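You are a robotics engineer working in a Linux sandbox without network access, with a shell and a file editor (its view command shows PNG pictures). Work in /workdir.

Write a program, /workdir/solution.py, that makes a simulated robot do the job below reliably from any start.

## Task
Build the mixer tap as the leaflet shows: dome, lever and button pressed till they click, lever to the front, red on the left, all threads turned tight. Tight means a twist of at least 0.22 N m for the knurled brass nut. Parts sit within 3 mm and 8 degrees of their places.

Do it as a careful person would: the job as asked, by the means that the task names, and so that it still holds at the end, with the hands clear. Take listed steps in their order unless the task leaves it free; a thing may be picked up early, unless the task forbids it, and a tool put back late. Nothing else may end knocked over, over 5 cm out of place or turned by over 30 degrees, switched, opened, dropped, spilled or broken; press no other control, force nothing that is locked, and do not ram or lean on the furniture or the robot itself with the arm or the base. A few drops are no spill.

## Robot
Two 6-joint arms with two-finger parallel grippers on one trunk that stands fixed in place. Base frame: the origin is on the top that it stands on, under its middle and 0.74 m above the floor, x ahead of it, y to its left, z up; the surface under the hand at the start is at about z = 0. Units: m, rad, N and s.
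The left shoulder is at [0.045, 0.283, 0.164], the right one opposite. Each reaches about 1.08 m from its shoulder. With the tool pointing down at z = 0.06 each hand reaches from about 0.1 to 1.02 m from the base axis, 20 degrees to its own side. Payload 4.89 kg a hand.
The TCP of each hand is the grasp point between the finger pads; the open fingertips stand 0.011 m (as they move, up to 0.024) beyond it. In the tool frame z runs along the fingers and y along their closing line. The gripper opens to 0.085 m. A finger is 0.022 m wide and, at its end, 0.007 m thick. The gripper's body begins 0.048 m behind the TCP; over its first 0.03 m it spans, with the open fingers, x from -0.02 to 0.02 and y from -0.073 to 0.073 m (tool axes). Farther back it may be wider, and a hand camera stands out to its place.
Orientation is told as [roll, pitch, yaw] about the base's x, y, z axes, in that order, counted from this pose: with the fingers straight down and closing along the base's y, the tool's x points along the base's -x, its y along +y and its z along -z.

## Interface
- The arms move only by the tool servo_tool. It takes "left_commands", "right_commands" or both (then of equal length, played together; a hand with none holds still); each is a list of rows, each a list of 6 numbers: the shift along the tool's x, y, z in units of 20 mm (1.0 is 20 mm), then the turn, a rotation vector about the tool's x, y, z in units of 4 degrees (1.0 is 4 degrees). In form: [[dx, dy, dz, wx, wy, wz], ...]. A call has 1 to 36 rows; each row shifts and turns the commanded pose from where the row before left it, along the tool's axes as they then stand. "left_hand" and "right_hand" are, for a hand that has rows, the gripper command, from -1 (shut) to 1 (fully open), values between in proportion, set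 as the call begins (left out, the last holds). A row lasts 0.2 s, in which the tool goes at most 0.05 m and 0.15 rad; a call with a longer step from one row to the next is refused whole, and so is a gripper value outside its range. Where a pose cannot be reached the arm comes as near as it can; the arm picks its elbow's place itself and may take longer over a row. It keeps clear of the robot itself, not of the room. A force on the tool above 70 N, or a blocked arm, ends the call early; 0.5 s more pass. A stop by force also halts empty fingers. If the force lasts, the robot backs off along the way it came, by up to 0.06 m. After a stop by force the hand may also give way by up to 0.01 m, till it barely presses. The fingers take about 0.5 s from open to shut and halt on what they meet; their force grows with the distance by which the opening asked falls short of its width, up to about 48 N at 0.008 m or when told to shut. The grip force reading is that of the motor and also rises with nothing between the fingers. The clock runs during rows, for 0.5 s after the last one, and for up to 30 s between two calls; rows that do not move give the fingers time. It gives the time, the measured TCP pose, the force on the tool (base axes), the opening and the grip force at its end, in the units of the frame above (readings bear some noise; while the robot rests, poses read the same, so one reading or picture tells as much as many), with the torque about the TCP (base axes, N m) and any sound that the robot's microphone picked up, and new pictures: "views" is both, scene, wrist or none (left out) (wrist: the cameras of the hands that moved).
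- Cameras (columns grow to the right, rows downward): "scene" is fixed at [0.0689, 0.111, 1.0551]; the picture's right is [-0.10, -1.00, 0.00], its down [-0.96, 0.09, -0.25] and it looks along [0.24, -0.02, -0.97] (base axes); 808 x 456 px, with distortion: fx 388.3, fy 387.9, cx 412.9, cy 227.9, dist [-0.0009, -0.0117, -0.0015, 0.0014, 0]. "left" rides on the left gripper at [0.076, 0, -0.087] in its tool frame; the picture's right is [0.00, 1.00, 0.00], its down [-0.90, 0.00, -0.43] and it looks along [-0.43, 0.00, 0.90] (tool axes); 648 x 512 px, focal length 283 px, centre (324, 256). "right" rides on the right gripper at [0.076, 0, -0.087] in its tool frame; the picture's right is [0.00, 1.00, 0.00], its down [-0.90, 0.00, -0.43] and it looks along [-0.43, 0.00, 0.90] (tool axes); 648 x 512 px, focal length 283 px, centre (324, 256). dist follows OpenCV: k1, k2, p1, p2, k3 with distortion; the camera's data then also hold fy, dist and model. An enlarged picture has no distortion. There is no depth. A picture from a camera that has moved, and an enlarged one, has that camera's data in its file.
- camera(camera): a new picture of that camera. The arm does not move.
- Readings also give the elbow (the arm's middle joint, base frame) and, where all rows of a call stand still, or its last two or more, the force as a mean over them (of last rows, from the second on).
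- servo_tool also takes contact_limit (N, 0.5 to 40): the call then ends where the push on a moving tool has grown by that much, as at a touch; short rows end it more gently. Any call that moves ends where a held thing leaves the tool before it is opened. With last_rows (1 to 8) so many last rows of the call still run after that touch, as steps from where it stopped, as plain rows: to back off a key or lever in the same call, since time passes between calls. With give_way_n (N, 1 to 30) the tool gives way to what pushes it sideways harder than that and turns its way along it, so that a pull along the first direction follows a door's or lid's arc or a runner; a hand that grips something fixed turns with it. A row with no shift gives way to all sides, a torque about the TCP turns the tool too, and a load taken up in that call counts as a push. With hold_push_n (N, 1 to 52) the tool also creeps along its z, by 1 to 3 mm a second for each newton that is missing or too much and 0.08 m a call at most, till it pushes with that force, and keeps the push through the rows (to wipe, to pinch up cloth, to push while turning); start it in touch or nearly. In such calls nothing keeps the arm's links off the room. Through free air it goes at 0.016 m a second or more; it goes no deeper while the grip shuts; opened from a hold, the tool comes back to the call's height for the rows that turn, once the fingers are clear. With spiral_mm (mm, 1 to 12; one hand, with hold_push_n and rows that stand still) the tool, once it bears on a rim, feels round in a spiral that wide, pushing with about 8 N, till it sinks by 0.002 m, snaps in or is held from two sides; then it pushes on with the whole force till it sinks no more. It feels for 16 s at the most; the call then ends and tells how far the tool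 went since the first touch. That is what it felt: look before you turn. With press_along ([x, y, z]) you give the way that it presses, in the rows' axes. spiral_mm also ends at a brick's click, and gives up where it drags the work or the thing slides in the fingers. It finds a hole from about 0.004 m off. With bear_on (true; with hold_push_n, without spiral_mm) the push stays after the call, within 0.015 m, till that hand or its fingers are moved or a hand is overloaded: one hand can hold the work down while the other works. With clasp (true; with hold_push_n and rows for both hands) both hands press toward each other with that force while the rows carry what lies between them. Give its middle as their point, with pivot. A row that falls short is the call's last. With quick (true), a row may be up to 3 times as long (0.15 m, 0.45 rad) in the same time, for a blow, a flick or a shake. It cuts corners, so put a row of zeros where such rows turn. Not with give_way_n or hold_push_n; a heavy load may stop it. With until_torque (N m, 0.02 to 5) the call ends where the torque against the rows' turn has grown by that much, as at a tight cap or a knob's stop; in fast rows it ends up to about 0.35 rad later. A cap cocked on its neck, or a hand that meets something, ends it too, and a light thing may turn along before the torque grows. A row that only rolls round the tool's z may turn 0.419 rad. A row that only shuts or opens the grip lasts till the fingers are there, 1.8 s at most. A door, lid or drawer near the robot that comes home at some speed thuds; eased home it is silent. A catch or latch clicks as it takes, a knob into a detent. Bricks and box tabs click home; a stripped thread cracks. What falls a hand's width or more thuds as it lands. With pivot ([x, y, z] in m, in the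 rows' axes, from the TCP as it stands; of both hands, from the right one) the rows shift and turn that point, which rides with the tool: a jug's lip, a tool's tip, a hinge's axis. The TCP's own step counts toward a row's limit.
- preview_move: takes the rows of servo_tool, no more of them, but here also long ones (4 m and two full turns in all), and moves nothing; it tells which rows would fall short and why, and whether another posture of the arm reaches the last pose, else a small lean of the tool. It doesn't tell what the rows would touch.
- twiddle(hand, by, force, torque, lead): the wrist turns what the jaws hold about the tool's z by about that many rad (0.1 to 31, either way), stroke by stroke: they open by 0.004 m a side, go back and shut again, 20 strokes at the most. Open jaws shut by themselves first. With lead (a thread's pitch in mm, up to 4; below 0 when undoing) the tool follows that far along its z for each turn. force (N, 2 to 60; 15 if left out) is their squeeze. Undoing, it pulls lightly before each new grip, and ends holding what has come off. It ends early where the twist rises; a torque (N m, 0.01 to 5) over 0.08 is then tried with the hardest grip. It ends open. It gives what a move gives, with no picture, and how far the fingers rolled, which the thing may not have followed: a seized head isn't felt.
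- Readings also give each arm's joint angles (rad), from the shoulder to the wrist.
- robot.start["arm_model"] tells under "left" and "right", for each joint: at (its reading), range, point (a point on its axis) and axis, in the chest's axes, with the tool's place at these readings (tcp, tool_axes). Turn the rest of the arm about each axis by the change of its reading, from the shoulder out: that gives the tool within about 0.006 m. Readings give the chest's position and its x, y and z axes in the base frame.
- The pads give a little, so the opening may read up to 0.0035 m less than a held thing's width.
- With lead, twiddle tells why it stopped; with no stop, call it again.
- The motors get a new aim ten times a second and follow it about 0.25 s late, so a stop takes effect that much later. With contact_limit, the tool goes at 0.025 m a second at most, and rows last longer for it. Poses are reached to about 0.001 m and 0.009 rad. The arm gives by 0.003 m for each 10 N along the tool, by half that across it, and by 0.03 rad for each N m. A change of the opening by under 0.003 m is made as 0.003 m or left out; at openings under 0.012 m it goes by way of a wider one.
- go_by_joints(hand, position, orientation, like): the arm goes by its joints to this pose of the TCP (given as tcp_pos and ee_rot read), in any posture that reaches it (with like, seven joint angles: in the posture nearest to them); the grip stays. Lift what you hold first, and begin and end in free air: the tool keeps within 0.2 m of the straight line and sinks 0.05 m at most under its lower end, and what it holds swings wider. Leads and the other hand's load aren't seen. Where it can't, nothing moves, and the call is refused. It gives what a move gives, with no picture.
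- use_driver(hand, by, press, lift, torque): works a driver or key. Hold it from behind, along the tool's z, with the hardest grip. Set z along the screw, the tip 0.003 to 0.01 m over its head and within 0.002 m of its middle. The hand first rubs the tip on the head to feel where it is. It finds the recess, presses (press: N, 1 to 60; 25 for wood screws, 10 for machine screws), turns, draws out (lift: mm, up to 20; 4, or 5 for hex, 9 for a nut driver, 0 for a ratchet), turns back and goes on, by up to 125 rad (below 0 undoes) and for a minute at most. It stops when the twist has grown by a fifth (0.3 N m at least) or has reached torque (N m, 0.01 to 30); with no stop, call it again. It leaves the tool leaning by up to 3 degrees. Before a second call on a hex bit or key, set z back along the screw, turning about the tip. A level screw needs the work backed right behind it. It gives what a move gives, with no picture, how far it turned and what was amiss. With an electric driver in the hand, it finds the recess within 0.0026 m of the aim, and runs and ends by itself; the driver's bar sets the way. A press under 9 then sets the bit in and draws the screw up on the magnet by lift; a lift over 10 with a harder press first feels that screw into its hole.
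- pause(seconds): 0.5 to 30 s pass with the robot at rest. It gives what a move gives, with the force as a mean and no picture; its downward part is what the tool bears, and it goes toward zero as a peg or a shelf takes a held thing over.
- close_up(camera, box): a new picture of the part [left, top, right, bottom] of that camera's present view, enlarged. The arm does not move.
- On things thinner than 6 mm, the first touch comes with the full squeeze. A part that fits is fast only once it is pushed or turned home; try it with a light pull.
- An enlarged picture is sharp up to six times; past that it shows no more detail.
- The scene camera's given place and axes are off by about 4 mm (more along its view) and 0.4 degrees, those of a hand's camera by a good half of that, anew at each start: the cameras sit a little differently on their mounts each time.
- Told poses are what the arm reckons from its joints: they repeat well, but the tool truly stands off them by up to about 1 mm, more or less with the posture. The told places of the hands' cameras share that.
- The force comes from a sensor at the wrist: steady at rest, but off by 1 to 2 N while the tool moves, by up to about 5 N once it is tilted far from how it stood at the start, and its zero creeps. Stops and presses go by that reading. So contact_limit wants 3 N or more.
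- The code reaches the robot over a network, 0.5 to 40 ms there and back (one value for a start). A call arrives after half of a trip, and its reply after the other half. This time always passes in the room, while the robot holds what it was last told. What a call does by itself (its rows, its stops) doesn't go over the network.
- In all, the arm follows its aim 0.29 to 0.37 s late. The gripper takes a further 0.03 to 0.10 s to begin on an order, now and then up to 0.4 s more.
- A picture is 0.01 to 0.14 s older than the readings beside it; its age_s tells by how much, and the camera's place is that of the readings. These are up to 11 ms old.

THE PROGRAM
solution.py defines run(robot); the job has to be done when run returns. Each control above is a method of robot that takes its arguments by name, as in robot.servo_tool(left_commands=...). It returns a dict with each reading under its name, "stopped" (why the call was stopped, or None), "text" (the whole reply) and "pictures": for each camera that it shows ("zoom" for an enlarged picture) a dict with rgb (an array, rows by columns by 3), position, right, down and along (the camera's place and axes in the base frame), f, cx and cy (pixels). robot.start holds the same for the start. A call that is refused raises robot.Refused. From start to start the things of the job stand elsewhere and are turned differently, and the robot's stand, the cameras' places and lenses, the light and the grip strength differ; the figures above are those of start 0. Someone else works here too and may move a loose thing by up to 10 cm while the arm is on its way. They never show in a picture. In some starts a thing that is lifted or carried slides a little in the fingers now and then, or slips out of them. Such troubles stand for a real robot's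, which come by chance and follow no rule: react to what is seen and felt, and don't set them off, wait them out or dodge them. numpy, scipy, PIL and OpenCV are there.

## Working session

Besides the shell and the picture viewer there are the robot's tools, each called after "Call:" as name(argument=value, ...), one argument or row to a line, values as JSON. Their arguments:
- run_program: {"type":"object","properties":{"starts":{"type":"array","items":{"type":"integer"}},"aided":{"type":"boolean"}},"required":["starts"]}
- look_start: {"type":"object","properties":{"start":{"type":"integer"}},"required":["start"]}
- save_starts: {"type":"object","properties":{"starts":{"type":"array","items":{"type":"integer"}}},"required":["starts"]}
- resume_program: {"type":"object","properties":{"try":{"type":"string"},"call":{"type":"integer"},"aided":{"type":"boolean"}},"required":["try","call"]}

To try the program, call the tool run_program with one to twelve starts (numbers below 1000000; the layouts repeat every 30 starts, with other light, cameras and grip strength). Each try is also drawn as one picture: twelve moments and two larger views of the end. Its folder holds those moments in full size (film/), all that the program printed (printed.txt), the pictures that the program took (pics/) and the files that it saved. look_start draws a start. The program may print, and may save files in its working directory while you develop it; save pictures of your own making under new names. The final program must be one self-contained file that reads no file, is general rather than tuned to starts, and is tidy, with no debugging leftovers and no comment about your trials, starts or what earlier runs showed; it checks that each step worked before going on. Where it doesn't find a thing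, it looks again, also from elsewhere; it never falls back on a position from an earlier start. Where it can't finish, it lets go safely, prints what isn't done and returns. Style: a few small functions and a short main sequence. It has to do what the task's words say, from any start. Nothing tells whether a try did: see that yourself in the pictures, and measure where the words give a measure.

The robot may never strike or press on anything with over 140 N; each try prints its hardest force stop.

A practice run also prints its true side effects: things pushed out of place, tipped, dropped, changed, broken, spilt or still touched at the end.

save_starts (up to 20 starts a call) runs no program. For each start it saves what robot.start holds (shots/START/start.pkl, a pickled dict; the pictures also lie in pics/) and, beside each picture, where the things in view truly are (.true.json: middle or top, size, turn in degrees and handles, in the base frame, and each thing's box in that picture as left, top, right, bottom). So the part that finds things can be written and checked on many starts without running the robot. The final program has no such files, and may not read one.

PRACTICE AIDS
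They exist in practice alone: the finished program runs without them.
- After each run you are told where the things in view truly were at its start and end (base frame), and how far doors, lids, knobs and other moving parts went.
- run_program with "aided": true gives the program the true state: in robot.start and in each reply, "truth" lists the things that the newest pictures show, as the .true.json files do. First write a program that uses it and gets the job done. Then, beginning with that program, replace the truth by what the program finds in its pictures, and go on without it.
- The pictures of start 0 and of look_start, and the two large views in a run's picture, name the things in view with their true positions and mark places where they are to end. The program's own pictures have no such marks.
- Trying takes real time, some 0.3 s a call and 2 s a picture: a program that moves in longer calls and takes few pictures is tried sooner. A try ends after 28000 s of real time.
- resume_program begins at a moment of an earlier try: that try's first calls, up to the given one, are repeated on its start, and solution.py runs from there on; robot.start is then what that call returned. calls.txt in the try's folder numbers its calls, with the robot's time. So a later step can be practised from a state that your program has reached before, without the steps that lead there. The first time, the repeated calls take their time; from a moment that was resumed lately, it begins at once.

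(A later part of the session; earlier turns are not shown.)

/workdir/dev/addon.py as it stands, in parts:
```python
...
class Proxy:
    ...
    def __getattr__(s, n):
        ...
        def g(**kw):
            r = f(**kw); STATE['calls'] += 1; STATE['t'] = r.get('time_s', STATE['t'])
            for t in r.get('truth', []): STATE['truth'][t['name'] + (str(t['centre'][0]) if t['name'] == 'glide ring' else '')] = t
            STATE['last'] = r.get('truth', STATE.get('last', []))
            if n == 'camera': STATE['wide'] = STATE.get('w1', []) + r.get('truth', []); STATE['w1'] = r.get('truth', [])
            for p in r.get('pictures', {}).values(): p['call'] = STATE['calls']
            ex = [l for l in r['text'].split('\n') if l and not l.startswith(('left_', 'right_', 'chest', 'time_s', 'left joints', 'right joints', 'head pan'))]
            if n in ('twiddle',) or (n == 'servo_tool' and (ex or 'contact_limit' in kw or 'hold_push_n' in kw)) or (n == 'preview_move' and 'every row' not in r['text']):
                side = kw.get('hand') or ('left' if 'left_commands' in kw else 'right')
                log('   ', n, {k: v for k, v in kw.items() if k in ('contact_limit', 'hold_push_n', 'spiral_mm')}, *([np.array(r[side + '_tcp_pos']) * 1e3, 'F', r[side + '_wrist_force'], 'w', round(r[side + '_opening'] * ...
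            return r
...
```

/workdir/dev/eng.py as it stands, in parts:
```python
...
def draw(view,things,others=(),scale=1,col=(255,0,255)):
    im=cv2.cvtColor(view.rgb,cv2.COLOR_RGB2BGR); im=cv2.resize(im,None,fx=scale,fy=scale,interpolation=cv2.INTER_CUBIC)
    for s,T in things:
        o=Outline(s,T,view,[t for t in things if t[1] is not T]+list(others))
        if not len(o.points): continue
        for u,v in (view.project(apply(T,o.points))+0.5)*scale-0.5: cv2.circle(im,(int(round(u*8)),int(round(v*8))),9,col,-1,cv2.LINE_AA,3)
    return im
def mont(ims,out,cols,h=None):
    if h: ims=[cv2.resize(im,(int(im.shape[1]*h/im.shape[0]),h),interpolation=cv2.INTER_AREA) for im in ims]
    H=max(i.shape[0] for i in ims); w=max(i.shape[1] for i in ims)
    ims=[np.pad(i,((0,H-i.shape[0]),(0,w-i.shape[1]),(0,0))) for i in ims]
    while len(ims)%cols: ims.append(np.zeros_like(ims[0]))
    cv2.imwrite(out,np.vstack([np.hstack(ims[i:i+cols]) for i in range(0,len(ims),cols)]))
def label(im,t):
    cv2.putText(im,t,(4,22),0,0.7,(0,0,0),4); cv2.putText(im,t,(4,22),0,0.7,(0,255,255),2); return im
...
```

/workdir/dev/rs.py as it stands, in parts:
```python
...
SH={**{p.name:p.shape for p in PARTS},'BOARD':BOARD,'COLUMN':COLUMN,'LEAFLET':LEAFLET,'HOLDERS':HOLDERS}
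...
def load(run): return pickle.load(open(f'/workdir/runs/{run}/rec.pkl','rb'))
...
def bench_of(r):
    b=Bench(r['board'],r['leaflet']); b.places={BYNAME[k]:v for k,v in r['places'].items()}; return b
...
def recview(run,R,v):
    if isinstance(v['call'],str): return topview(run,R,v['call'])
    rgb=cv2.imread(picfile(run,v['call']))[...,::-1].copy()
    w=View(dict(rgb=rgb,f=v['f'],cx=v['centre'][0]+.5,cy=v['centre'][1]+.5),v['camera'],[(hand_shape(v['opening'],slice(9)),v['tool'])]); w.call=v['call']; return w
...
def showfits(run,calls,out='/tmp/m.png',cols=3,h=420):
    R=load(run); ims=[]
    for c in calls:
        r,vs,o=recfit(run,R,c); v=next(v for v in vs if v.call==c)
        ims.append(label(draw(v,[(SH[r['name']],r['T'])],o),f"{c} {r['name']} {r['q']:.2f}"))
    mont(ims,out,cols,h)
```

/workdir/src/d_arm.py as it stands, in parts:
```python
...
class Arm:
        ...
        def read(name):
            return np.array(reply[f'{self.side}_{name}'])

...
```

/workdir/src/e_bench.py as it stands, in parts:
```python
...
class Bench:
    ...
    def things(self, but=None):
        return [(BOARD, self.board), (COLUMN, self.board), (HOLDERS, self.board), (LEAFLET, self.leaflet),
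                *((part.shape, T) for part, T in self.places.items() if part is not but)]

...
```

Call:
run_program(
  starts=[47,55,38,41,33,50],
  aided=true,
)

```text
start 47: the program ran to its end; ended at 1481 s after 806 calls; force stops 0; side effects: mixer spout was dropped, not set down; mixer skirt was dropped, not set down; mixer cartridge was dropped, not set down; mixer nut was dropped, not set down; picture: runs/026_start47/film.png
truly, at the start (base frame, m): tap base ring middle [0.255, 0.205, 0.026], turned -90.0 degrees; glide ring middle [0.25, 0.325, 0.029], turned -90.0 degrees; tap spout middle [0.386, 0.235, 0.049], turned -90.0 degrees; glide ring middle [0.34, 0.325, 0.029], turned -90.0 degrees; tap cartridge middle [0.127, 0.006, 0.019], turned 92.0 degrees; knurled brass nut middle [0.35, -0.08, 0.026], turned -90.0 degrees; tap dome middle [0.445, -0.08, 0.032], turned -90.0 degrees; tap lever middle [0.404, -0.185, 0.038], turned -90.0 degrees; hot and cold button middle [0.255, -0.175, 0.029], turned -90.0 degrees; tap leaflet middle [0.631, 0.062, 0.133], turned -87.0 degrees; tap body middle [0.385, 0.07, 0.072], turned -90.0 degrees; tap kit board middle [0.34, 0.07, 0.023], turned -90.0 degrees
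truly, at the end (base frame, m): tap base ring middle [0.385, 0.07, 0.058], turned -56.0 degrees; glide ring middle [0.385, 0.07, 0.113], turned -178.0 degrees; tap spout middle [0.319, 0.07, 0.1], turned -90.0 degrees; glide ring middle [0.385, 0.07, 0.065], turned -30.0 degrees; tap dome middle [0.385, 0.07, 0.129], turned -90.0 degrees; tap lever middle [0.349, 0.07, 0.163], turned -90.0 degrees; hot and cold button middle [0.385, 0.07, 0.171], turned -90.0 degrees; tap body middle [0.385, 0.07, 0.072], turned -90.0 degrees; tap leaflet middle [0.631, 0.062, 0.133], turned -87.0 degrees; tap kit board middle [0.34, 0.07, 0.023], turned -90.0 degrees
base ring: it slipped out of the fingers
lower glide ring: it slipped out of the fingers
spout: it slipped out of the fingers
upper glide ring: it slipped out of the fingers
cartridge: it slipped out of the fingers
nut: it slipped out of the fingers
button: it slipped out of the fingers
The tap is built.

start 55: the program ran to its end; ended at 1280 s after 693 calls; force stops 0; side effects: none; picture: runs/026_start55/film.png
truly, at the start (base frame, m): tap base ring middle [0.255, 0.205, 0.026], turned -90.0 degrees; glide ring middle [0.25, 0.325, 0.029], turned -90.0 degrees; tap spout middle [0.168, 0.098, 0.032], turned -70.0 degrees; glide ring middle [0.34, 0.325, 0.029], turned -90.0 degrees; tap cartridge middle [0.229, -0.114, 0.046], turned 76.0 degrees; knurled brass nut middle [0.35, -0.08, 0.026], turned -90.0 degrees; tap dome middle [0.445, -0.08, 0.032], turned -90.0 degrees; tap lever middle [0.404, -0.185, 0.038], turned -90.0 degrees; hot and cold button middle [0.255, -0.175, 0.029], turned -90.0 degrees; tap leaflet middle [0.643, 0.11, 0.133], turned -95.0 degrees; tap body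 middle [0.385, 0.07, 0.072], turned -90.0 degrees; tap kit board middle [0.34, 0.07, 0.023], turned -90.0 degrees
truly, at the end (base frame, m): tap base ring middle [0.385, 0.07, 0.058], turned 158.0 degrees; glide ring middle [0.385, 0.07, 0.113], turned -90.0 degrees; tap spout middle [0.318, 0.069, 0.1], turned -89.0 degrees; glide ring middle [0.385, 0.07, 0.065], turned -90.0 degrees; tap dome middle [0.385, 0.07, 0.129], turned -37.0 degrees; tap lever middle [0.348, 0.07, 0.163], turned -90.0 degrees; hot and cold button middle [0.385, 0.07, 0.171], turned -90.0 degrees; tap leaflet middle [0.644, 0.11, 0.133], turned -95.0 degrees; tap body middle [0.385, 0.07, 0.072], turned -90.0 degrees; tap kit board middle [0.34, 0.07, 0.023], turned -90.0 degrees
base ring: it slipped out of the fingers
base ring: it lies differently than it seemed
base ring: it lies differently than it seemed
base ring: it lies differently than it seemed
base ring: it lies differently than it seemed
lower glide ring: it slipped out of the fingers
nut: it slipped out of the fingers
dome: it slipped out of the fingers
button: it slipped out of the fingers
button: it does not go on
button: it does not go on
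The tap is built.

start 38: the program ran to its end; ended at 2401 s after 1031 calls; force stops 0; side effects: none; picture: runs/026_start38/film.png
truly, at the start (base frame, m): tap base ring middle [0.155, 0.105, 0.026], turned -90.0 degrees; glide ring middle [0.15, 0.225, 0.029], turned -90.0 degrees; tap spout middle [0.286, 0.135, 0.049], turned -90.0 degrees; glide ring middle [0.24, 0.225, 0.029], turned -90.0 degrees; tap cartridge middle [0.095, -0.162, 0.046], turned 113.0 degrees; knurled brass nut middle [0.25, -0.18, 0.026], turned -90.0 degrees; tap dome middle [0.345, -0.18, 0.032], turned -90.0 degrees; tap lever middle [0.304, -0.285, 0.038], turned -90.0 degrees; tap leaflet middle [0.556, -0.101, 0.133], turned -88.0 degrees; tap body middle [0.285, -0.03, 0.072], turned -90.0 degrees
truly, at the end (base frame, m): tap base ring middle [0.285, -0.03, 0.058], turned -90.0 degrees; glide ring middle [0.285, -0.03, 0.113], turned -93.0 degrees; tap spout middle [0.218, -0.03, 0.1], turned -90.0 degrees; glide ring middle [0.285, -0.03, 0.065], turned -90.0 degrees; tap dome middle [0.285, -0.03, 0.129], turned -90.0 degrees; tap lever middle [0.249, -0.03, 0.163], turned -89.0 degrees; hot and cold button middle [0.268, 0.12, 0.022], turned -52.0 degrees; tap leaflet middle [0.556, -0.101, 0.133], turned -88.0 degrees
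lower glide ring: it slipped out of the fingers
upper glide ring: it slipped out of the fingers
cartridge: it slipped out of the fingers
nut: it slipped out of the fingers
lever: it slipped out of the fingers
button: it slipped out of the fingers
button: the fingers missed it
button: it lies differently than it seemed
button: it slipped out of the fingers
button: the fingers missed it
button: it lies differently than it seemed
button: the fingers missed it
button: the fingers missed it
button: it lies differently than it seemed
button: it lies differently than it seemed
button: it lies differently than it seemed
button: it lies differently than it seemed
button: it lies differently than it seemed
button: it lies differently than it seemed
button: it lies differently than it seemed
Stopped: the button could not be fitted. Not done: button

start 41: the program ran to its end; ended at 1018 s after 512 calls; force stops 1, the hardest at 70 N; side effects: mixer cartridge is still touched; picture: runs/026_start41/film.png
truly, at the start (base frame, m): tap base ring middle [0.255, 0.055, 0.026], turned -90.0 degrees; glide ring middle [0.25, 0.175, 0.029], turned -90.0 degrees; tap spout middle [0.386, 0.085, 0.049], turned -90.0 degrees; glide ring middle [0.34, 0.175, 0.029], turned -90.0 degrees; tap cartridge middle [0.211, -0.205, 0.046], turned 82.0 degrees; knurled brass nut middle [0.35, -0.23, 0.026], turned -90.0 degrees; tap dome middle [0.445, -0.23, 0.032], turned -90.0 degrees; tap lever middle [0.404, -0.335, 0.038], turned -90.0 degrees; hot and cold button middle [0.255, -0.325, 0.029], turned -90.0 degrees; tap leaflet middle [0.644, -0.187, 0.133], turned -88.0 degrees; tap body middle [0.385, -0.08, 0.072], turned -90.0 degrees; tap kit board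 middle [0.34, -0.08, 0.023], turned -90.0 degrees
truly, at the end (base frame, m): tap base ring middle [0.385, -0.08, 0.058], turned -84.0 degrees; glide ring middle [0.385, -0.08, 0.113], turned -90.0 degrees; tap spout middle [0.319, -0.08, 0.101], turned -90.0 degrees; glide ring middle [0.385, -0.08, 0.065], turned -90.0 degrees; tap cartridge middle [0.386, -0.057, 0.28], turned 32.0 degrees; knurled brass nut middle [0.35, -0.23, 0.026], turned -90.0 degrees; tap dome middle [0.445, -0.23, 0.032], turned -90.0 degrees; tap lever middle [0.404, -0.335, 0.038], turned -90.0 degrees; hot and cold button middle [0.255, -0.325, 0.029], turned -90.0 degrees; tap body middle [0.385, -0.08, 0.072], turned -90.0 degrees; tap kit board middle [0.34, -0.08, 0.023], turned -90.0 degrees; tap leaflet middle [0.644, -0.187, 0.133], turned -88.0 degrees
base ring: it slipped out of the fingers
lower glide ring: it slipped out of the fingers
spout: it slipped out of the fingers
cartridge: it slipped out of the fingers
cartridge: it slipped out of the fingers
cartridge: it lies differently than it seemed
cartridge: it lies differently than it seemed
cartridge: no clear way for the right arm
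cartridge: it lies differently than it seemed
cartridge: it lies differently than it seemed
cartridge: no clear way for the right arm
cartridge: it lies differently than it seemed
cartridge: it lies differently than it seemed
cartridge: no clear way for the right arm
cartridge: it lies differently than it seemed
cartridge: it lies differently than it seemed
cartridge: no clear way for the right arm
cartridge: it lies differently than it seemed
cartridge: it lies differently than it seemed
cartridge: no clear way for the right arm
cartridge: it lies differently than it seemed
cartridge: it lies differently than it seemed
cartridge: no clear way for the right arm
cartridge: it lies differently than it seemed
cartridge: it lies differently than it seemed
cartridge: no clear way for the right arm
cartridge: it lies differently than it seemed
cartridge: it lies differently than it seemed
cartridge: no clear way for the right arm
Stopped: the cartridge could not be fitted. Not done: cartridge, nut, dome, lever, button
The right hand stays where it is: no clear way for the right arm

start 33: the program ran to its end; ended at 1836 s after 901 calls; force stops 0; side effects: none; picture: runs/026_start33/film.png
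truly, at the start (base frame, m): tap base ring middle [0.255, 0.155, 0.026], turned -90.0 degrees; glide ring middle [0.25, 0.275, 0.029], turned -90.0 degrees; tap spout middle [0.386, 0.185, 0.049], turned -90.0 degrees; glide ring middle [0.34, 0.275, 0.029], turned -90.0 degrees; tap cartridge middle [0.308, -0.21, 0.046], turned 82.0 degrees; knurled brass nut middle [0.35, -0.13, 0.026], turned -90.0 degrees; tap dome middle [0.445, -0.13, 0.032], turned -90.0 degrees; tap lever middle [0.404, -0.235, 0.038], turned -90.0 degrees; hot and cold button middle [0.255, -0.225, 0.029], turned -90.0 degrees; tap body middle [0.385, 0.02, 0.072], turned -90.0 degrees; tap leaflet middle [0.632, -0.074, 0.133], turned -96.0 degrees; tap kit board middle [0.34, 0.02, 0.023], turned -90.0 degrees
truly, at the end (base frame, m): tap base ring middle [0.385, 0.02, 0.058], turned 101.0 degrees; glide ring middle [0.385, 0.02, 0.113], turned -49.0 degrees; tap spout middle [0.319, 0.02, 0.1], turned -90.0 degrees; glide ring middle [0.385, 0.02, 0.065], turned -91.0 degrees; tap dome middle [0.385, 0.02, 0.129], turned -90.0 degrees; tap lever middle [0.349, 0.02, 0.163], turned -90.0 degrees; hot and cold button middle [0.385, 0.02, 0.171], turned -90.0 degrees; tap leaflet middle [0.632, -0.074, 0.133], turned -96.0 degrees; tap body middle [0.385, 0.02, 0.072], turned -90.0 degrees
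base ring: it slipped out of the fingers
base ring: it lies differently than it seemed
base ring: it lies differently than it seemed
base ring: it lies differently than it seemed
base ring: it lies differently than it seemed
lower glide ring: it slipped out of the fingers
spout: it slipped out of the fingers
upper glide ring: it slipped out of the fingers
cartridge: it slipped out of the fingers
nut: it slipped out of the fingers
lever: it slipped out of the fingers
button: it slipped out of the fingers
The tap is built.

start 50: the program ran to its end; ended at 1938 s after 716 calls; force stops 0; side effects: none; picture: runs/026_start50/film.png
truly, at the start (base frame, m): tap base ring middle [0.255, 0.155, 0.026], turned -90.0 degrees; glide ring middle [0.25, 0.275, 0.029], turned -90.0 degrees; tap spout middle [0.386, 0.185, 0.049], turned -90.0 degrees; glide ring middle [0.34, 0.275, 0.029], turned -90.0 degrees; tap cartridge middle [0.194, -0.143, 0.046], turned 25.0 degrees; knurled brass nut middle [0.35, -0.13, 0.026], turned -90.0 degrees; tap dome middle [0.445, -0.13, 0.032], turned -90.0 degrees; tap lever middle [0.404, -0.235, 0.038], turned -90.0 degrees; hot and cold button middle [0.255, -0.225, 0.029], turned -90.0 degrees; tap leaflet middle [0.648, -0.049, 0.133], turned -92.0 degrees; tap body middle [0.385, 0.02, 0.072], turned -90.0 degrees
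truly, at the end (base frame, m): tap base ring middle [0.385, 0.02, 0.058], turned -90.0 degrees; glide ring middle [0.25, 0.275, 0.029], turned -90.0 degrees; tap spout middle [0.266, 0.142, 0.037], turned 143.0 degrees; glide ring middle [0.385, 0.02, 0.065], turned 175.0 degrees; tap cartridge middle [0.194, -0.143, 0.046], turned 25.0 degrees; knurled brass nut middle [0.35, -0.13, 0.026], turned -90.0 degrees; tap dome middle [0.445, -0.13, 0.032], turned -90.0 degrees; tap lever middle [0.404, -0.235, 0.038], turned -90.0 degrees; hot and cold button middle [0.255, -0.225, 0.029], turned -90.0 degrees; tap leaflet middle [0.648, -0.049, 0.133], turned -92.0 degrees; tap body middle [0.385, 0.02, 0.072], turned -90.0 degrees
lower glide ring: it slipped out of the fingers
spout: it slipped out of the fingers
spout: it is not where it was
spout: it is not where it was
spout: it is not where it was
spout: it is not where it was
spout: it is not where it was
spout: it is not where it was
spout: it is not where it was
spout: it is not where it was
spout: it is not where it was
spout: it is not where it was
spout: it is not where it was
spout: it is not where it was
spout: it is not where it was
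spout: it is not where it was
Stopped: the spout could not be fitted. Not done: spout, upper glide ring, cartridge, nut, dome, lever, button
```

```bash
cd /workdir; grep -h "cpu" runs/026_*/log.txt; grep -h "FIND" runs/026_*/log.txt | awk '{print $4}' | sort | uniq -c;  awk '/DROP cartridge/{f=1} f' runs/026_start41/log.txt | grep -v "pics \['top" | cut -c1-220 | head -48
```

```text
[1836s c901] cpu 691 rss 570
[2401s c1031] cpu 1197 rss 567
[1018s c512] cpu 445 rss 565
[1480s c806] cpu 464 rss 571
[1938s c716] cpu 1190 rss 563
[1280s c693] cpu 371 rss 569
     18 FAILED
     34 ok
[637s c332] DROP cartridge at [ 257.4 -175.4  182.9]
[637s c332]   TROUBLE in put_on it slipped out of the fingers
[637s c332] find cartridge
[637s c332] survey
[640s c334]     servo_tool {} [300.3 -60.2 379.8] F [-0.4, -0.4, 0.1] w 84.9 ['stops so far: 1, the hardest at 70 N']
[644s c343]     servo_tool {} [ 450.1 -329.9  350.2] F [-0.1, -0.4, 0.1] w 84.9 ['stops so far: 1, the hardest at 70 N']
[647s c345]     servo_tool {} [299.1  60.1 380.1] F [0.8, 0.2, 0.1] w 85.3 ['stops so far: 1, the hardest at 70 N']
[647s c352]   search button mid [ 255.4 -329.2   21.8] yaw -3 tilt 4 0.54/8 0.46/6 0.16/221 0.11/806 0.07/743 0.04/763 0.04/385 TRUE [ 255. -325.   29.] yaw 0 tilt 0 8s
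[647s c352]   search cartridge mid [ 244.6 -127.2   28.2] yaw 178 tilt 90 0.58/6 0.55/6 0.29/392 0.22/21 0.16/31 0.11/188 0.11/180 TRUE [ 245. -126.   34.] yaw 91 tilt 90 9s
[681s c354]     servo_tool {} [449.8 330.  349.9] F [0.1, 0.1, 0.3] w 85.3 ['stops so far: 1, the hardest at 70 N']
[686s c356]     servo_tool {} [ 246.7 -153.6  144.2] F [-0.3, -0.4, 0.7] w 84.9 ['stops so far: 1, the hardest at 70 N']
[694s c359]     servo_tool {} [ 231.  -117.3  144.7] F [-0.4, -0.6, 0.8] w 84.9 ['stops so far: 1, the hardest at 70 N']
[694s c360]   identify cartridge q=0.87 mid [ 244.7 -125.5   34.1] yaw -180 tilt 89 TRUE [ 245. -126.   34.] yaw 91 tilt 90 [357, 360] 22s
[694s c360] FIND ok cartridge mid [ 244.7 -125.5   34.1] yaw -180 tilt 89 true tilt 90
[694s c360] pick_up cartridge
[728s c362]     servo_tool {} [ 246.1 -157.3  111.8] F [-0.5, 0.0, 0.2] w 46.8 ['stops so far: 1, the hardest at 70 N']
[728s c363]   fit cartridge q=0.80  d=[-0.3   0.28 -0.25] dr=[0.87 0.54 0.39] mid [ 244.49 -125.21   33.29] yaw -179.2 tilt 90.2 TRUE [ 245. -126.   34.] yaw 91 tilt 90 pics [363]
[728s c363] take right cartridge  
[731s c365]     servo_tool {} [ 245.3 -151.2   77. ] F [-0.2, -0.4, 0.6] w 46.8 ['stops so far: 1, the hardest at 70 N']
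[733s c366]     servo_tool {'contact_limit': 8} [ 244.  -147.8   42. ] F [0.0, -0.2, 0.4] w 46.8 ['stops so far: 1, the hardest at 70 N']
[735s c367]     servo_tool {} [ 244.1 -147.8   42.1] F [-0.4, -0.1, 0.6] w 34.7 ['stops so far: 1, the hardest at 70 N']
[735s c367]   -> held [9.38 0.17 8.85] r[-37.56  90.57 -33.86] w 34.7 lean 6
[736s c368]     servo_tool {} [ 243.8 -147.9   77.2] F [-0.3, 0.3, -0.4] w 34.7 ['stops so far: 1, the hardest at 70 N']
[736s c368] hand_over right
[736s c369]   fit cartridge q=0.73 INHAND d=[-0.18 -0.08  0.09] dr=[-0.2   0.06 89.64] at [9.2  0.09 8.94] pics [369]
[736s c369]   fit cartridge q=0.72 INHAND d=[-0.26 -0.1   0.86] dr=[   1.34   -1.73 -176.11] at [9.12 0.07 9.71] pics [369]
[743s c371]     servo_tool {} [385.2 -79.7 272.3] F [-1.4, 0.8, -1.5] w 34.7 ['stops so far: 1, the hardest at 70 N']
[748s c373]     servo_tool {} [384.3  29.2 347.1] F [-0.4, 0.6, 0.9] w 21.1 ['stops so far: 1, the hardest at 70 N']
[748s c374]   fit cartridge q=0.62  d=[-0.55 -0.5  -1.05] dr=[ -0.18  -0.27 -90.26] mid [385.58 -57.04 278.79] yaw 147.5 tilt 50.9 TRUE [386. -58. 279.] yaw 122 tilt 51 pics [374]
[748s c375]   fit cartridge q=0.62  d=[-0.04 -0.01 -0.02] dr=[ 0.01  0.   -0.02] mid [385.54 -57.05 278.77] yaw 147.5 tilt 50.9 TRUE [386. -58. 279.] yaw 122 tilt 51 pics [375]
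[748s c375] take left cartridge  
[748s c375]   TROUBLE in take it lies differently than it seemed
[748s c375]   TROUBLE in hand_over it lies differently than it seemed
[748s c375] hand_over right
[756s c377]     servo_tool {} [450.2 330.2 350.1] F [-0.2, -0.7, 0.4] w 21.1 ['stops so far: 1, the hardest at 70 N']
[756s c378]   fit cartridge q=0.77 INHAND d=[ 0.05  0.01 -0.12] dr=[ 0.03 -0.19 -0.63] at [9.25 0.11 8.82] pics [378]
[756s c378]   fit cartridge q=0.78 INHAND d=[ 0.03  0.06 -0.09] dr=[-0.05 -0.23 -1.02] at [9.23 0.15 8.86] pics [378]
[760s c380]     servo_tool {} [385.  -79.7 272.3] F [-0.7, 0.7, -1.3] w 34.7 ['stops so far: 1, the hardest at 70 N']
[765s c382]     servo_tool {} [384.1  29.7 347.1] F [-0.4, 0.4, 1.2] w 21.1 ['stops so far: 1, the hardest at 70 N']
[765s c383]   fit cartridge q=0.62  d=[-0.3  -0.52 -0.73] dr=[ -0.4    0.05 -89.22] mid [385.53 -57.14 279.14] yaw 147.6 tilt 51.0 TRUE [386. -58. 279.] yaw 122 tilt 51 pics [383]
[765s c384]   fit cartridge q=0.62  d=[ 0.01 -0.23 -0.02] dr=[ 0.01 -0.03 -0.01] mid [385.56 -57.38 279.12] yaw 147.6 tilt 50.9 TRUE [386. -58. 279.] yaw 122 tilt 51 pics [384]
[765s c384] take left cartridge  
[765s c384]   TROUBLE in take it lies differently than it seemed
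[765s c384]   TROUBLE in hand_over it lies differently than it seemed
[765s c384] put_back right
[773s c386]     servo_tool {} [450.4 330.1 349.8] F [0.1, -0.8, 0.5] w 21.1 ['stops so far: 1, the hardest at 70 N']
[773s c386]   TROUBLE in put_back no clear way for the right arm
[773s c386] hand_over right
```

```bash
cd /workdir; awk '/DROP spout/{f=1} f' runs/026_start50/log.txt | grep -v "pics \['top" | cut -c1-220 | head -24
```

```text
[230s c154] DROP spout at [385.  -21.  227.8]
[230s c154]   TROUBLE in put_on it slipped out of the fingers
[230s c154] find spout
[230s c154] survey
[243s c174]   search spout mid [271.5 145.2  56. ] yaw 56 tilt 7 0.72/20 0.62/33 0.60/136 0.60/136 0.60/52 0.58/121 0.58/14 TRUE [266. 142.  37.] yaw 233 tilt 172 29s
[288s c182]   identify spout q=0.62 mid [264.2 148.7  61.4] yaw 48 tilt 8 TRUE [266. 142.  37.] yaw 233 tilt 172 [179, 182] 19s
[288s c182] FIND FAILED spout {'name': 'tap spout', 'centre': [0.266, 0.142, 0.037], 'size': [0.054, 0.186, 0.069], 'yaw': 143.0, 'tilt': 172, 'foot_top_z': [-0.01, 0.084]}
[320s c188]   identify spout q=0.29 mid [282.9 155.8  39. ] yaw -115 tilt 86 TRUE [266. 142.  37.] yaw 233 tilt 172 [185, 188] 21s
[320s c188] pick_up spout
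[356s c192]   fit spout q=0.25  d=[-0.95 -2.47 -3.17] dr=[ 3.83 -0.95  1.78] mid [280.86 154.65  39.96] yaw -114.0 tilt 81.8 TRUE [266. 142.  37.] yaw 233 tilt 172 pics [191, 192]
[356s c194]   fit spout q=0.25  d=[ 0.46 -1.64 -2.83] dr=[ 6.72 -1.03  2.02] mid [279.34 154.54  43.04] yaw -112.6 tilt 75.1 TRUE [266. 142.  37.] yaw 233 tilt 172 pics [193, 194]
[356s c194]   TROUBLE in pick_up it is not where it was
[356s c194] find spout
[356s c194] survey
[371s c214]   search spout mid [270.6 144.2  58.1] yaw 55 tilt 7 0.72/22 0.72/22 0.62/51 0.61/130 0.61/133 0.60/108 0.60/38 TRUE [266. 142.  37.] yaw 233 tilt 172 31s
[416s c222]   identify spout q=0.62 mid [264.3 148.3  61.7] yaw 48 tilt 8 TRUE [266. 142.  37.] yaw 233 tilt 172 [219, 222] 22s
[416s c222] FIND FAILED spout {'name': 'tap spout', 'centre': [0.266, 0.142, 0.037], 'size': [0.054, 0.186, 0.069], 'yaw': 143.0, 'tilt': 172, 'foot_top_z': [-0.01, 0.084]}
[451s c228]   identify spout q=0.26 mid [262.1 134.7  39.8] yaw 34 tilt 48 TRUE [266. 142.  37.] yaw 233 tilt 172 [225, 228] 20s
[451s c228] pick_up spout
[482s c232]   fit spout q=0.22  d=[-7.59 -3.5   2.89] dr=[ 4.34 -1.87  5.75] mid [258.03 128.31  34.36] yaw 36.5 tilt 53.1 TRUE [266. 142.  37.] yaw 233 tilt 172 pics [231, 232]
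[482s c234]   fit spout q=0.22  d=[-2.24 -4.17 -3.14] dr=[-5.17 -1.71  3.44] mid [255.09 124.67  28.98] yaw 37.6 tilt 49.2 TRUE [266. 142.  37.] yaw 233 tilt 172 pics [233, 234]
[482s c234]   TROUBLE in pick_up it is not where it was
[482s c234] find spout
[482s c234] survey
```

```bash
cd /workdir; sed -i "s/'left joints', 'right joints', 'head pan'/'left joints', 'right joints', 'head pan', 'stops so far'/" dev/addon.py; grep "FIND FAILED" runs/026_*/log.txt | grep -v start50 | cut -c1-220; grep -n "70 N\|above" runs/026_start41/log.txt | head -1 | cut -c1-300; n=$(grep -n "70 N\|above" runs/026_start41/log.txt | head -1 | cut -d: -f1); sed -n "$((n-12)),$((n+3))p" runs/026_start41/log.txt | cut -c1-260; echo; awk '/DROP button/{f=1} f' runs/026_start38/log.txt | grep -v "pics \['top\|find button\|survey\|TROUBLE in pick\|search" | cut -c1-190 | head -44
```

```text
runs/026_start33/log.txt:[1574s c760] FIND FAILED lever {'name': 'tap lever', 'centre': [0.386, -0.025, 0.07], 'size': [0.044, 0.116, 0.035], 'yaw': -85.0, 'tilt': 0, 'foot_top_z': [0.053, 0.088]}
runs/026_start38/log.txt:[964s c459] FIND FAILED cartridge {'name': 'tap cartridge', 'centre': [0.017, -0.163, 0.031], 'size': [0.035, 0.038, 0.062], 'yaw': 112.0, 'tilt': 0, 'foot_top_z': [0.0, 0.062]}
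runs/026_start47/log.txt:[376s c215] FIND FAILED base ring {'name': 'tap base ring', 'centre': [0.472, 0.123, 0.04], 'size': [0.058, 0.058, 0.01], 'yaw': -45.0, 'tilt': 130, 'foot_top_z': [0.007, 0.074]}
runs/026_start55/log.txt:[899s c479] FIND FAILED dome {'name': 'tap dome', 'centre': [0.536, 0.044, 0.03], 'size': [0.057, 0.057, 0.026], 'yaw': -83.0, 'tilt': 52, 'foot_top_z': [-0.008, 0.068]}
60:[210s c113]     servo_tool {} [365.3 -30.5  73.6] F [-0.2, -0.3, 0.0] w 57.7 ['stops so far: 1, the hardest at 70 N', 'stopped in row 1 (right hand): the force on the tool passed its limit at 70 N (the readings are from after the stop); the comman
[115s c88]   fit lever q=0.62  d=[ 1.12  1.1  -0.77] dr=[ 0.4  -0.07  0.64] mid [ 404.31 -334.13   36.77] yaw 0.4 tilt 0.4 TRUE [ 404. -335.   38.] yaw 0 tilt 0 pics ['top71', 'top82']
[115s c88]   fit button q=0.33  d=[1.71 0.29 0.04] dr=[-0.03  0.13 -0.14] mid [ 255.56 -323.79   29.13] yaw -0.4 tilt 0.1 TRUE [ 255. -325.   29.] yaw 0 tilt 0 pics ['top71', 'top82']
[115s c88]   search button mid [ 257.4 -322.6   35.9] yaw -1 tilt 4 0.45/8 0.45/951 0.33/338 0.31/12 0.29/295 0.26/300 0.25/417 TRUE [ 255. -325.   29.] yaw 0 tilt 0 9s
[115s c88]   search base ring mid [ 542.8 -243.8   30.5] yaw -88 tilt 110 0.71/278 0.71/216 0.68/9 0.67/172 0.62/203 0.50/635 0.37/383 TRUE [366. -31.  58.] yaw 5 tilt 0 7s
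[145s c94]   identify base ring q=0.32 mid [ 556.1 -246.1   37.5] yaw -88 tilt 88 TRUE [366. -31.  58.] yaw 5 tilt 0 [91, 94] 7s
[165s c100]   identify base ring q=0.34 mid [ 537.8 -149.    24.5] yaw -88 tilt 120 TRUE [366. -31.  58.] yaw 5 tilt 0 [97, 100] 7s
[184s c106]   identify base ring q=0.79 mid [365.5 -30.3  58.9] yaw -0 tilt 0 TRUE [366. -31.  58.] yaw 5 tilt 0 [103, 106] 8s
[184s c106] FIND ok base ring mid [365.5 -30.3  58.9] yaw -0 tilt 0 true tilt 0
[184s c106] pick_up base ring
[204s c109]   fit base ring q=0.79  d=[-0.04  0.01 -0.02] dr=[0.32 0.23 0.  ] mid [365.48 -30.3   58.85] yaw 0.0 tilt 0.3 TRUE [366. -31.  58.] yaw 5 tilt 0 pics [109]
[204s c109] take right base ring  
[208s c112]     servo_tool {'contact_limit': 8} [365.4 -30.4  71.8] F [0.4, -0.5, 0.7] w 70.1 []
[210s c113]     servo_tool {} [365.3 -30.5  73.6] F [-0.2, -0.3, 0.0] w 57.7 ['stops so far: 1, the hardest at 70 N', 'stopped in row 1 (right hand): the force on the tool passed its limit at 70 N (the readings are from after the stop); the comman
[210s c113]   -> held [-0.13 -0.15 19.76] r[-0.06 -0.02 90.07] w 57.7 lean 0
[211s c114]     servo_tool {} [364.9 -30.6 108. ] F [0.2, -0.2, -1.2] w 57.7 ['stops so far: 1, the hardest at 70 N']
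[211s c114] put_on right

[1472s c684] DROP button at [257.  -85.  209.2]
[1472s c684]   TROUBLE in put_on it slipped out of the fingers
[1520s c712]   identify button q=0.58 mid [ 197.8 -179.6   22.3] yaw -153 tilt 180 TRUE [ 198. -179.   22.] yaw 28 tilt 180 [709, 712] 23s
[1520s c712] FIND ok button mid [ 197.8 -179.6   22.3] yaw -153 tilt 180 true tilt 180
[1520s c712] pick_up button
[1554s c715]   fit button q=0.65  d=[-1.17 -0.96  1.32] dr=[-1.29 -5.82 -0.71] mid [ 197.15 -180.11   23.65] yaw -152.1 tilt 174.0 TRUE [ 198. -179.   22.] yaw 28 tilt 180 pics [715]
[1554s c715] take right button  
[1559s c718]     servo_tool {'contact_limit': 8} [ 194.4 -182.6   50.6] F [-0.6, -0.7, 0.2] w 21.6 []
[1563s c721]   TROUBLE in take the fingers missed it
[1612s c749]   identify button q=0.62 mid [ 194.4 -173.6   23. ] yaw -151 tilt 179 TRUE [ 195. -173.   22.] yaw 29 tilt 180 [746, 749] 22s
[1612s c749] FIND ok button mid [ 194.4 -173.6   23. ] yaw -151 tilt 179 true tilt 180
[1612s c749] pick_up button
[1646s c752]   fit button q=0.65  d=[-0.78 -1.06  0.7 ] dr=[-1.29 -5.8   2.85] mid [ 194.16 -174.15   23.75] yaw -154.1 tilt 174.4 TRUE [ 195. -173.   22.] yaw 29 tilt 180 pics [752]
[1646s c752] take right button  
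[1651s c755]     servo_tool {'contact_limit': 8} [ 192.5 -176.1   50. ] F [-0.6, -0.6, -0.2] w 21.6 []
[1652s c756]   -> held [ 0.1   0.25 19.47] r[  23.47 -178.36   -0.02] w 9.2 lean 6
[1654s c757] hand_over right
[1654s c758]   fit button q=0.40 INHAND d=[-0.01 -0.37 -0.45] dr=[ 3.45  3.26 73.11] at [ 0.09 -0.12 19.01] pics [758]
[1654s c758]   fit button q=0.45 INHAND d=[-3.13 -0.51  4.67] dr=[ -3.24   6.53 -68.51] at [-3.03 -0.25 24.14] pics [758]
[1654s c758]   fit button q=0.36 INHAND d=[ 1.61 -0.76 12.46] dr=[-26.22 -44.09   9.27] at [ 1.71 -0.5  31.92] pics [758]
[1682s c765]   fit button q=0.92  d=[-1.4  -2.34  1.39] dr=[ 2.23 -0.73 65.51] mid [283.39 -25.93 261.34] yaw -173.1 tilt 88.1 TRUE [283. -26. 262.] yaw -87 tilt 88 pics [765]
[1682s c766]   fit button q=0.90  d=[ 0.07 -0.48  0.28] dr=[0.03 0.07 0.05] mid [283.45 -26.41 261.62] yaw -173.0 tilt 88.1 TRUE [283. -26. 262.] yaw -87 tilt 88 pics [766]
[1682s c766] take left button  
[1682s c766]   TROUBLE in take it lies differently than it seemed
[1682s c766]   TROUBLE in hand_over it lies differently than it seemed
[1682s c766] hand_over right
[1691s c769]   fit button q=0.40 INHAND d=[ 0.08 -0.18 -0.09] dr=[-1.34 -0.01  2.73] at [-2.95 -0.43 24.05] pics [769]
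[1691s c769]   fit button q=0.39 INHAND d=[ 2.04  0.06 -3.31] dr=[ 0.41 -0.26  2.44] at [-0.99 -0.19 20.83] pics [769]
[1691s c769]   fit button q=0.48 INHAND d=[ 3.   -0.13 -0.91] dr=[-24.5  -54.46 142.17] at [-0.03 -0.38 23.23] pics [769]
[1704s c771]     servo_tool {} [284.7 -53.1 268. ] F [-0.2, -1.4, -0.4] w 0.0 ['heard: thud', 'stopped in row 23 (right hand): the held thing left the tool; the commanded pose is now the mea
[1705s c772]   TROUBLE in hand_over it slipped out of the fingers
[1751s c798]   identify button q=0.61 mid [265.8 119.   22.5] yaw -159 tilt 180 TRUE [266. 119.  22.] yaw 20 tilt 180 [795, 798] 22s
[1751s c798] FIND ok button mid [265.8 119.   22.5] yaw -159 tilt 180 true tilt 180
[1751s c798] pick_up button
[1785s c801]   fit button q=0.67  d=[-1.6   0.4   1.23] dr=[ 4.06 -4.64  0.82] mid [264.89 119.12  23.74] yaw -160.0 tilt 173.7 TRUE [266. 119.  22.] yaw 20 tilt 180 pics [801]
[1785s c801] take left button  
[1790s c804]     servo_tool {'contact_limit': 8} [262.3 120.4  50. ] F [-0.5, -0.7, 0.4] w 22.1 []
[1794s c807]   TROUBLE in take the fingers missed it
[1843s c835]   identify button q=0.62 mid [266.4 118.6  22.6] yaw 179 tilt 180 TRUE [266. 119.  22.] yaw 20 tilt 180 [832, 835] 21s
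[1843s c835] FIND ok button mid [266.4 118.6  22.6] yaw 179 tilt 180 true tilt 180
[1843s c835] pick_up button
[1877s c838]   fit button q=0.67  d=[-2.02  1.44  2.24] dr=[  6.67  -7.47 -24.42] mid [265.45 119.45  24.98] yaw -156.3 tilt 170.0 TRUE [266. 119.  22.] yaw 20 tilt 180 pics [838]
[1877s c839]   fit button q=0.67  d=[-0.24  0.1  -0.22] dr=[-0.08 -0.03 -2.18] mid [265.2  119.56  24.76] yaw -154.1 tilt 170.0 TRUE [266. 119.  22.] yaw 20 tilt 180 pics [839]
[1877s c839] take left button  
```

```bash
cd /workdir; cat > /tmp/t.py <<'E'
exec(open('/workdir/dev/rs.py').read())
run='026_start50'; R=load(run)
r=[r for r in R if r['kind']=='identify' and r['name']=='spout'][0]
vs=[recview(run,R,v) for v in r['views']]
ims=[label(draw(v,[(SH['spout'],r['T'])],bench_of(r).things()),str(v.call)) for v in vs]
mont(ims,'/tmp/m.png',2,512)
E
python /tmp/t.py
```

```text
(no output)
```

View /tmp/m.png

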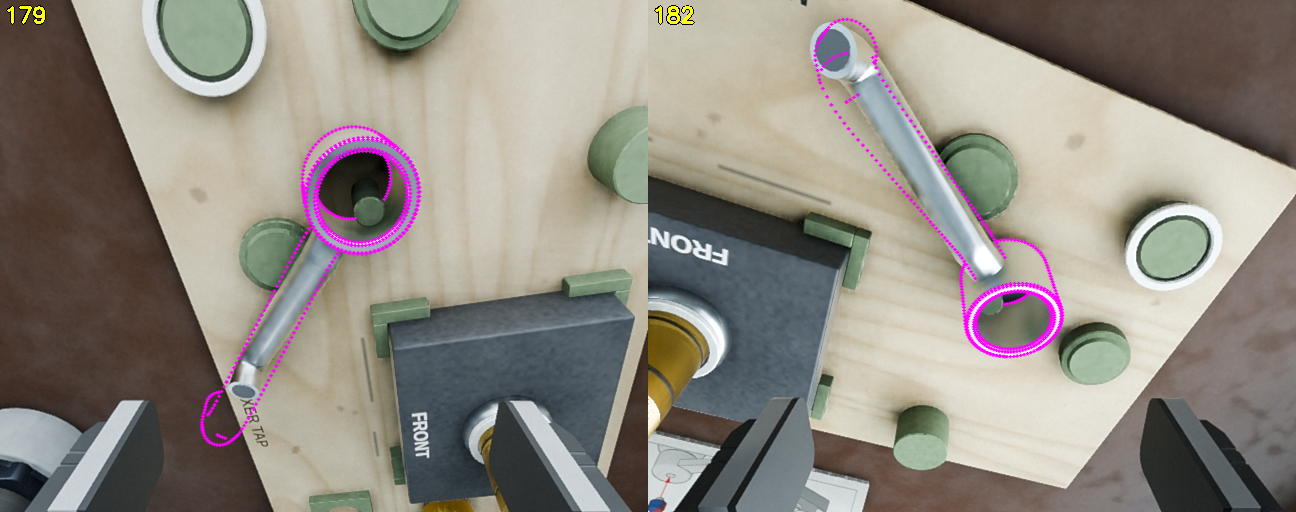

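```bash
cd /workdir; cat > /tmp/t.py <<'E'
exec(open('/workdir/dev/rs.py').read())
showfits('026_start38',[715,758,765,801],cols=4,h=330)
E
python /tmp/t.py; for x in "33 760" "38 459" "47 215" "55 479"; do set -- $x; grep -B30 "c$2\] FIND FAILED" runs/026_start$1/log.txt | tac | awk '{print} /search (lever|cartridge|base ring|dome)/{exit}' | tac | grep "search\|identify" | cut -c1-200; grep -A1 "c$2\] FIND FAILED" runs/026_start$1/log.txt | tail -1 | cut -c1-200; echo; done
```

```text
[1324s c694]   identify lever q=0.27 mid [ 121.8 -359.    16.1] yaw 87 tilt 88 TRUE [386. -25.  70.] yaw 5 tilt 0 [694] 6s
[1343s c700]   identify lever q=0.17 mid [484.   65.1  19.9] yaw -92 tilt 104 TRUE [386. -25.  70.] yaw 5 tilt 0 [697, 700] 11s
[1367s c706]   identify lever q=0.15 mid [483.3  71.5  38.6] yaw -90 tilt 90 TRUE [386. -25.  70.] yaw 5 tilt 0 [703, 706] 11s
[1394s c714]   identify lever q=0.18 mid [487.1 -90.1  36.3] yaw 90 tilt 89 TRUE [386. -25.  70.] yaw 5 tilt 0 [711, 714] 12s
[1418s c720]   identify lever q=0.08 mid [ 448.5 -207.2   47.4] yaw -108 tilt 54 TRUE [386. -25.  70.] yaw 5 tilt 0 [717, 720] 12s
[1443s c726]   identify lever q=0.12 mid [ 564.8 -409.3   33.2] yaw -54 tilt 72 TRUE [386. -25.  70.] yaw 5 tilt 0 [723, 726] 11s
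[1468s c732]   identify lever q=0.30 mid [464.6 -61.7  61.7] yaw 99 tilt 116 TRUE [386. -25.  70.] yaw 5 tilt 0 [729, 732] 12s
[1497s c740]   identify lever q=0.09 mid [574.1 475.8  31.3] yaw -123 tilt 78 TRUE [386. -25.  70.] yaw 5 tilt 0 [737, 740] 11s
[1521s c746]   identify lever q=0.10 mid [608.4 373.6  22.6] yaw -36 tilt 62 TRUE [386. -25.  70.] yaw 5 tilt 0 [743, 746] 12s
[1546s c752]   identify lever q=0.13 mid [353.5  26.1  90.9] yaw -10 tilt 84 TRUE [386. -25.  70.] yaw 5 tilt 0 [749, 752] 12s
[1574s c760]   identify lever q=0.21 mid [485.8 -53.   31.3] yaw -81 tilt 87 TRUE [386. -25.  70.] yaw 5 tilt 0 [757, 760] 11s
[1598s c766]   identify lever q=0.36 mid [372.7 -26.9  71.8] yaw 7 tilt 13 TRUE [386. -25.  70.] yaw 5 tilt 0 [763, 766] 11s

[580s c378]   identify cartridge q=-0.02 mid [282.5 -32.9  68.9] yaw -171 tilt 109 TRUE [  17. -163.   31.] yaw 202 tilt 0 [375, 378] 21s
[614s c384]   identify cartridge q=0.04 mid [267.5 -55.2  74.6] yaw -126 tilt 70 TRUE [  17. -163.   31.] yaw 202 tilt 0 [381, 384] 25s
[646s c403]   identify cartridge q=0.07 mid [-32.7 -53.6  11.8] yaw 179 tilt 93 TRUE [  17. -163.   31.] yaw 202 tilt 0 [387] 11s
[668s c409]   identify cartridge q=0.04 mid [274.  -67.5  66.5] yaw -95 tilt 102 TRUE [  17. -163.   31.] yaw 202 tilt 0 [406, 409] 23s
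[706s c416]   identify cartridge q=0.11 mid [ 177.  -272.2   31.2] yaw 107 tilt 96 TRUE [  17. -163.   31.] yaw 202 tilt 0 [412, 416] 22s
[746s c423]   identify cartridge q=0.13 mid [  56.5 -139.    20.7] yaw 149 tilt 83 TRUE [  17. -163.   31.] yaw 202 tilt 0 [420, 423] 24s
[783s c429]   identify cartridge q=0.03 mid [256.8 -19.4  66.4] yaw 93 tilt 106 TRUE [  17. -163.   31.] yaw 202 tilt 0 [426, 429] 22s
[818s c435]   identify cartridge q=0.03 mid [230.6 -94.   69.8] yaw -164 tilt 69 TRUE [  17. -163.   31.] yaw 202 tilt 0 [432, 435] 23s
[856s c441]   identify cartridge q=0.03 mid [ 106.3 -153.7   38.6] yaw -168 tilt 62 TRUE [  17. -163.   31.] yaw 202 tilt 0 [438, 441] 23s
[892s c447]   identify cartridge q=-0.03 mid [ 184.9 -132.    31.5] yaw -171 tilt 84 TRUE [  17. -163.   31.] yaw 202 tilt 0 [444, 447] 23s
[928s c453]   identify cartridge q=-0.00 mid [285.9 -44.7  92.1] yaw -11 tilt 24 TRUE [  17. -163.   31.] yaw 202 tilt 0 [450, 453] 23s
[964s c459]   identify cartridge q=0.04 mid [ 155.4 -179.    49.5] yaw 152 tilt 68 TRUE [  17. -163.   31.] yaw 202 tilt 0 [456, 459] 24s
[1006s c467]   identify cartridge q=0.92 mid [  17.2 -163.7   31.4] yaw -158 tilt 0 TRUE [  17. -163.   31.] yaw 202 tilt 0 [463, 467] 22s

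[194s c139]   identify base ring q=0.42 mid [-18.4  15.5   2.7] yaw 180 tilt 95 TRUE [472. 123.  40.] yaw 45 tilt 130 [123] 4s
[211s c145]   identify base ring q=0.20 mid [380.2  74.   69.4] yaw -0 tilt 22 TRUE [472. 123.  40.] yaw 45 tilt 130 [142, 145] 7s
[230s c151]   identify base ring q=0.11 mid [453.7  20.3  85.8] yaw 95 tilt 99 TRUE [472. 123.  40.] yaw 45 tilt 130 [148, 151] 7s
[253s c159]   identify base ring q=0.14 mid [464.9 -28.1  52. ] yaw 28 tilt 118 TRUE [472. 123.  40.] yaw 45 tilt 130 [156, 159] 7s
[275s c167]   identify base ring q=0.16 mid [498.9  27.5  29.4] yaw -92 tilt 87 TRUE [472. 123.  40.] yaw 45 tilt 130 [164, 167] 6s
[294s c173]   identify base ring q=0.13 mid [375.9  64.9  78.5] yaw -112 tilt 130 TRUE [472. 123.  40.] yaw 45 tilt 130 [170, 173] 6s
[313s c179]   identify base ring q=0.09 mid [383.   63.7  82. ] yaw -75 tilt 115 TRUE [472. 123.  40.] yaw 45 tilt 130 [176, 179] 6s
[334s c187]   identify base ring q=0.11 mid [481.  -91.3  45.8] yaw -125 tilt 66 TRUE [472. 123.  40.] yaw 45 tilt 130 [184, 187] 7s
[354s c193]   identify base ring q=0.05 mid [479.  -61.9  46.9] yaw -76 tilt 41 TRUE [472. 123.  40.] yaw 45 tilt 130 [190, 193] 7s
[376s c215]   identify base ring q=0.59 mid [132.8 353.7  21.7] yaw 96 tilt 85 TRUE [472. 123.  40.] yaw 45 tilt 130 [215] 3s
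[398s c223]   identify base ring q=0.82 mid [471.7 122.7  40.1] yaw -90 tilt 130 TRUE [472. 123.  40.] yaw 45 tilt 130 [220, 223] 6s

[851s c446]   search dome mid [441.9  13.3  73. ] yaw -94 tilt 94 0.51/108 0.47/546 0.46/12 0.44/544 0.43/254 0.39/73 0.32/503 TRUE [536.  44.  30.] yaw 7 tilt 52 8s
[886s c452]   identify dome q=0.20 mid [454.3  16.6  75.6] yaw -90 tilt 119 TRUE [536.  44.  30.] yaw 7 tilt 52 [449, 452] 6s
[899s c479]   identify dome q=0.69 mid [-6.  -6.3 24.1] yaw -176 tilt 119 TRUE [536.  44.  30.] yaw 7 tilt 52 [463] 3s
[915s c485]   identify dome q=0.75 mid [534.8  43.4  29.6] yaw -99 tilt 52 TRUE [536.  44.  30.] yaw 7 tilt 52 [482, 485] 6s
```

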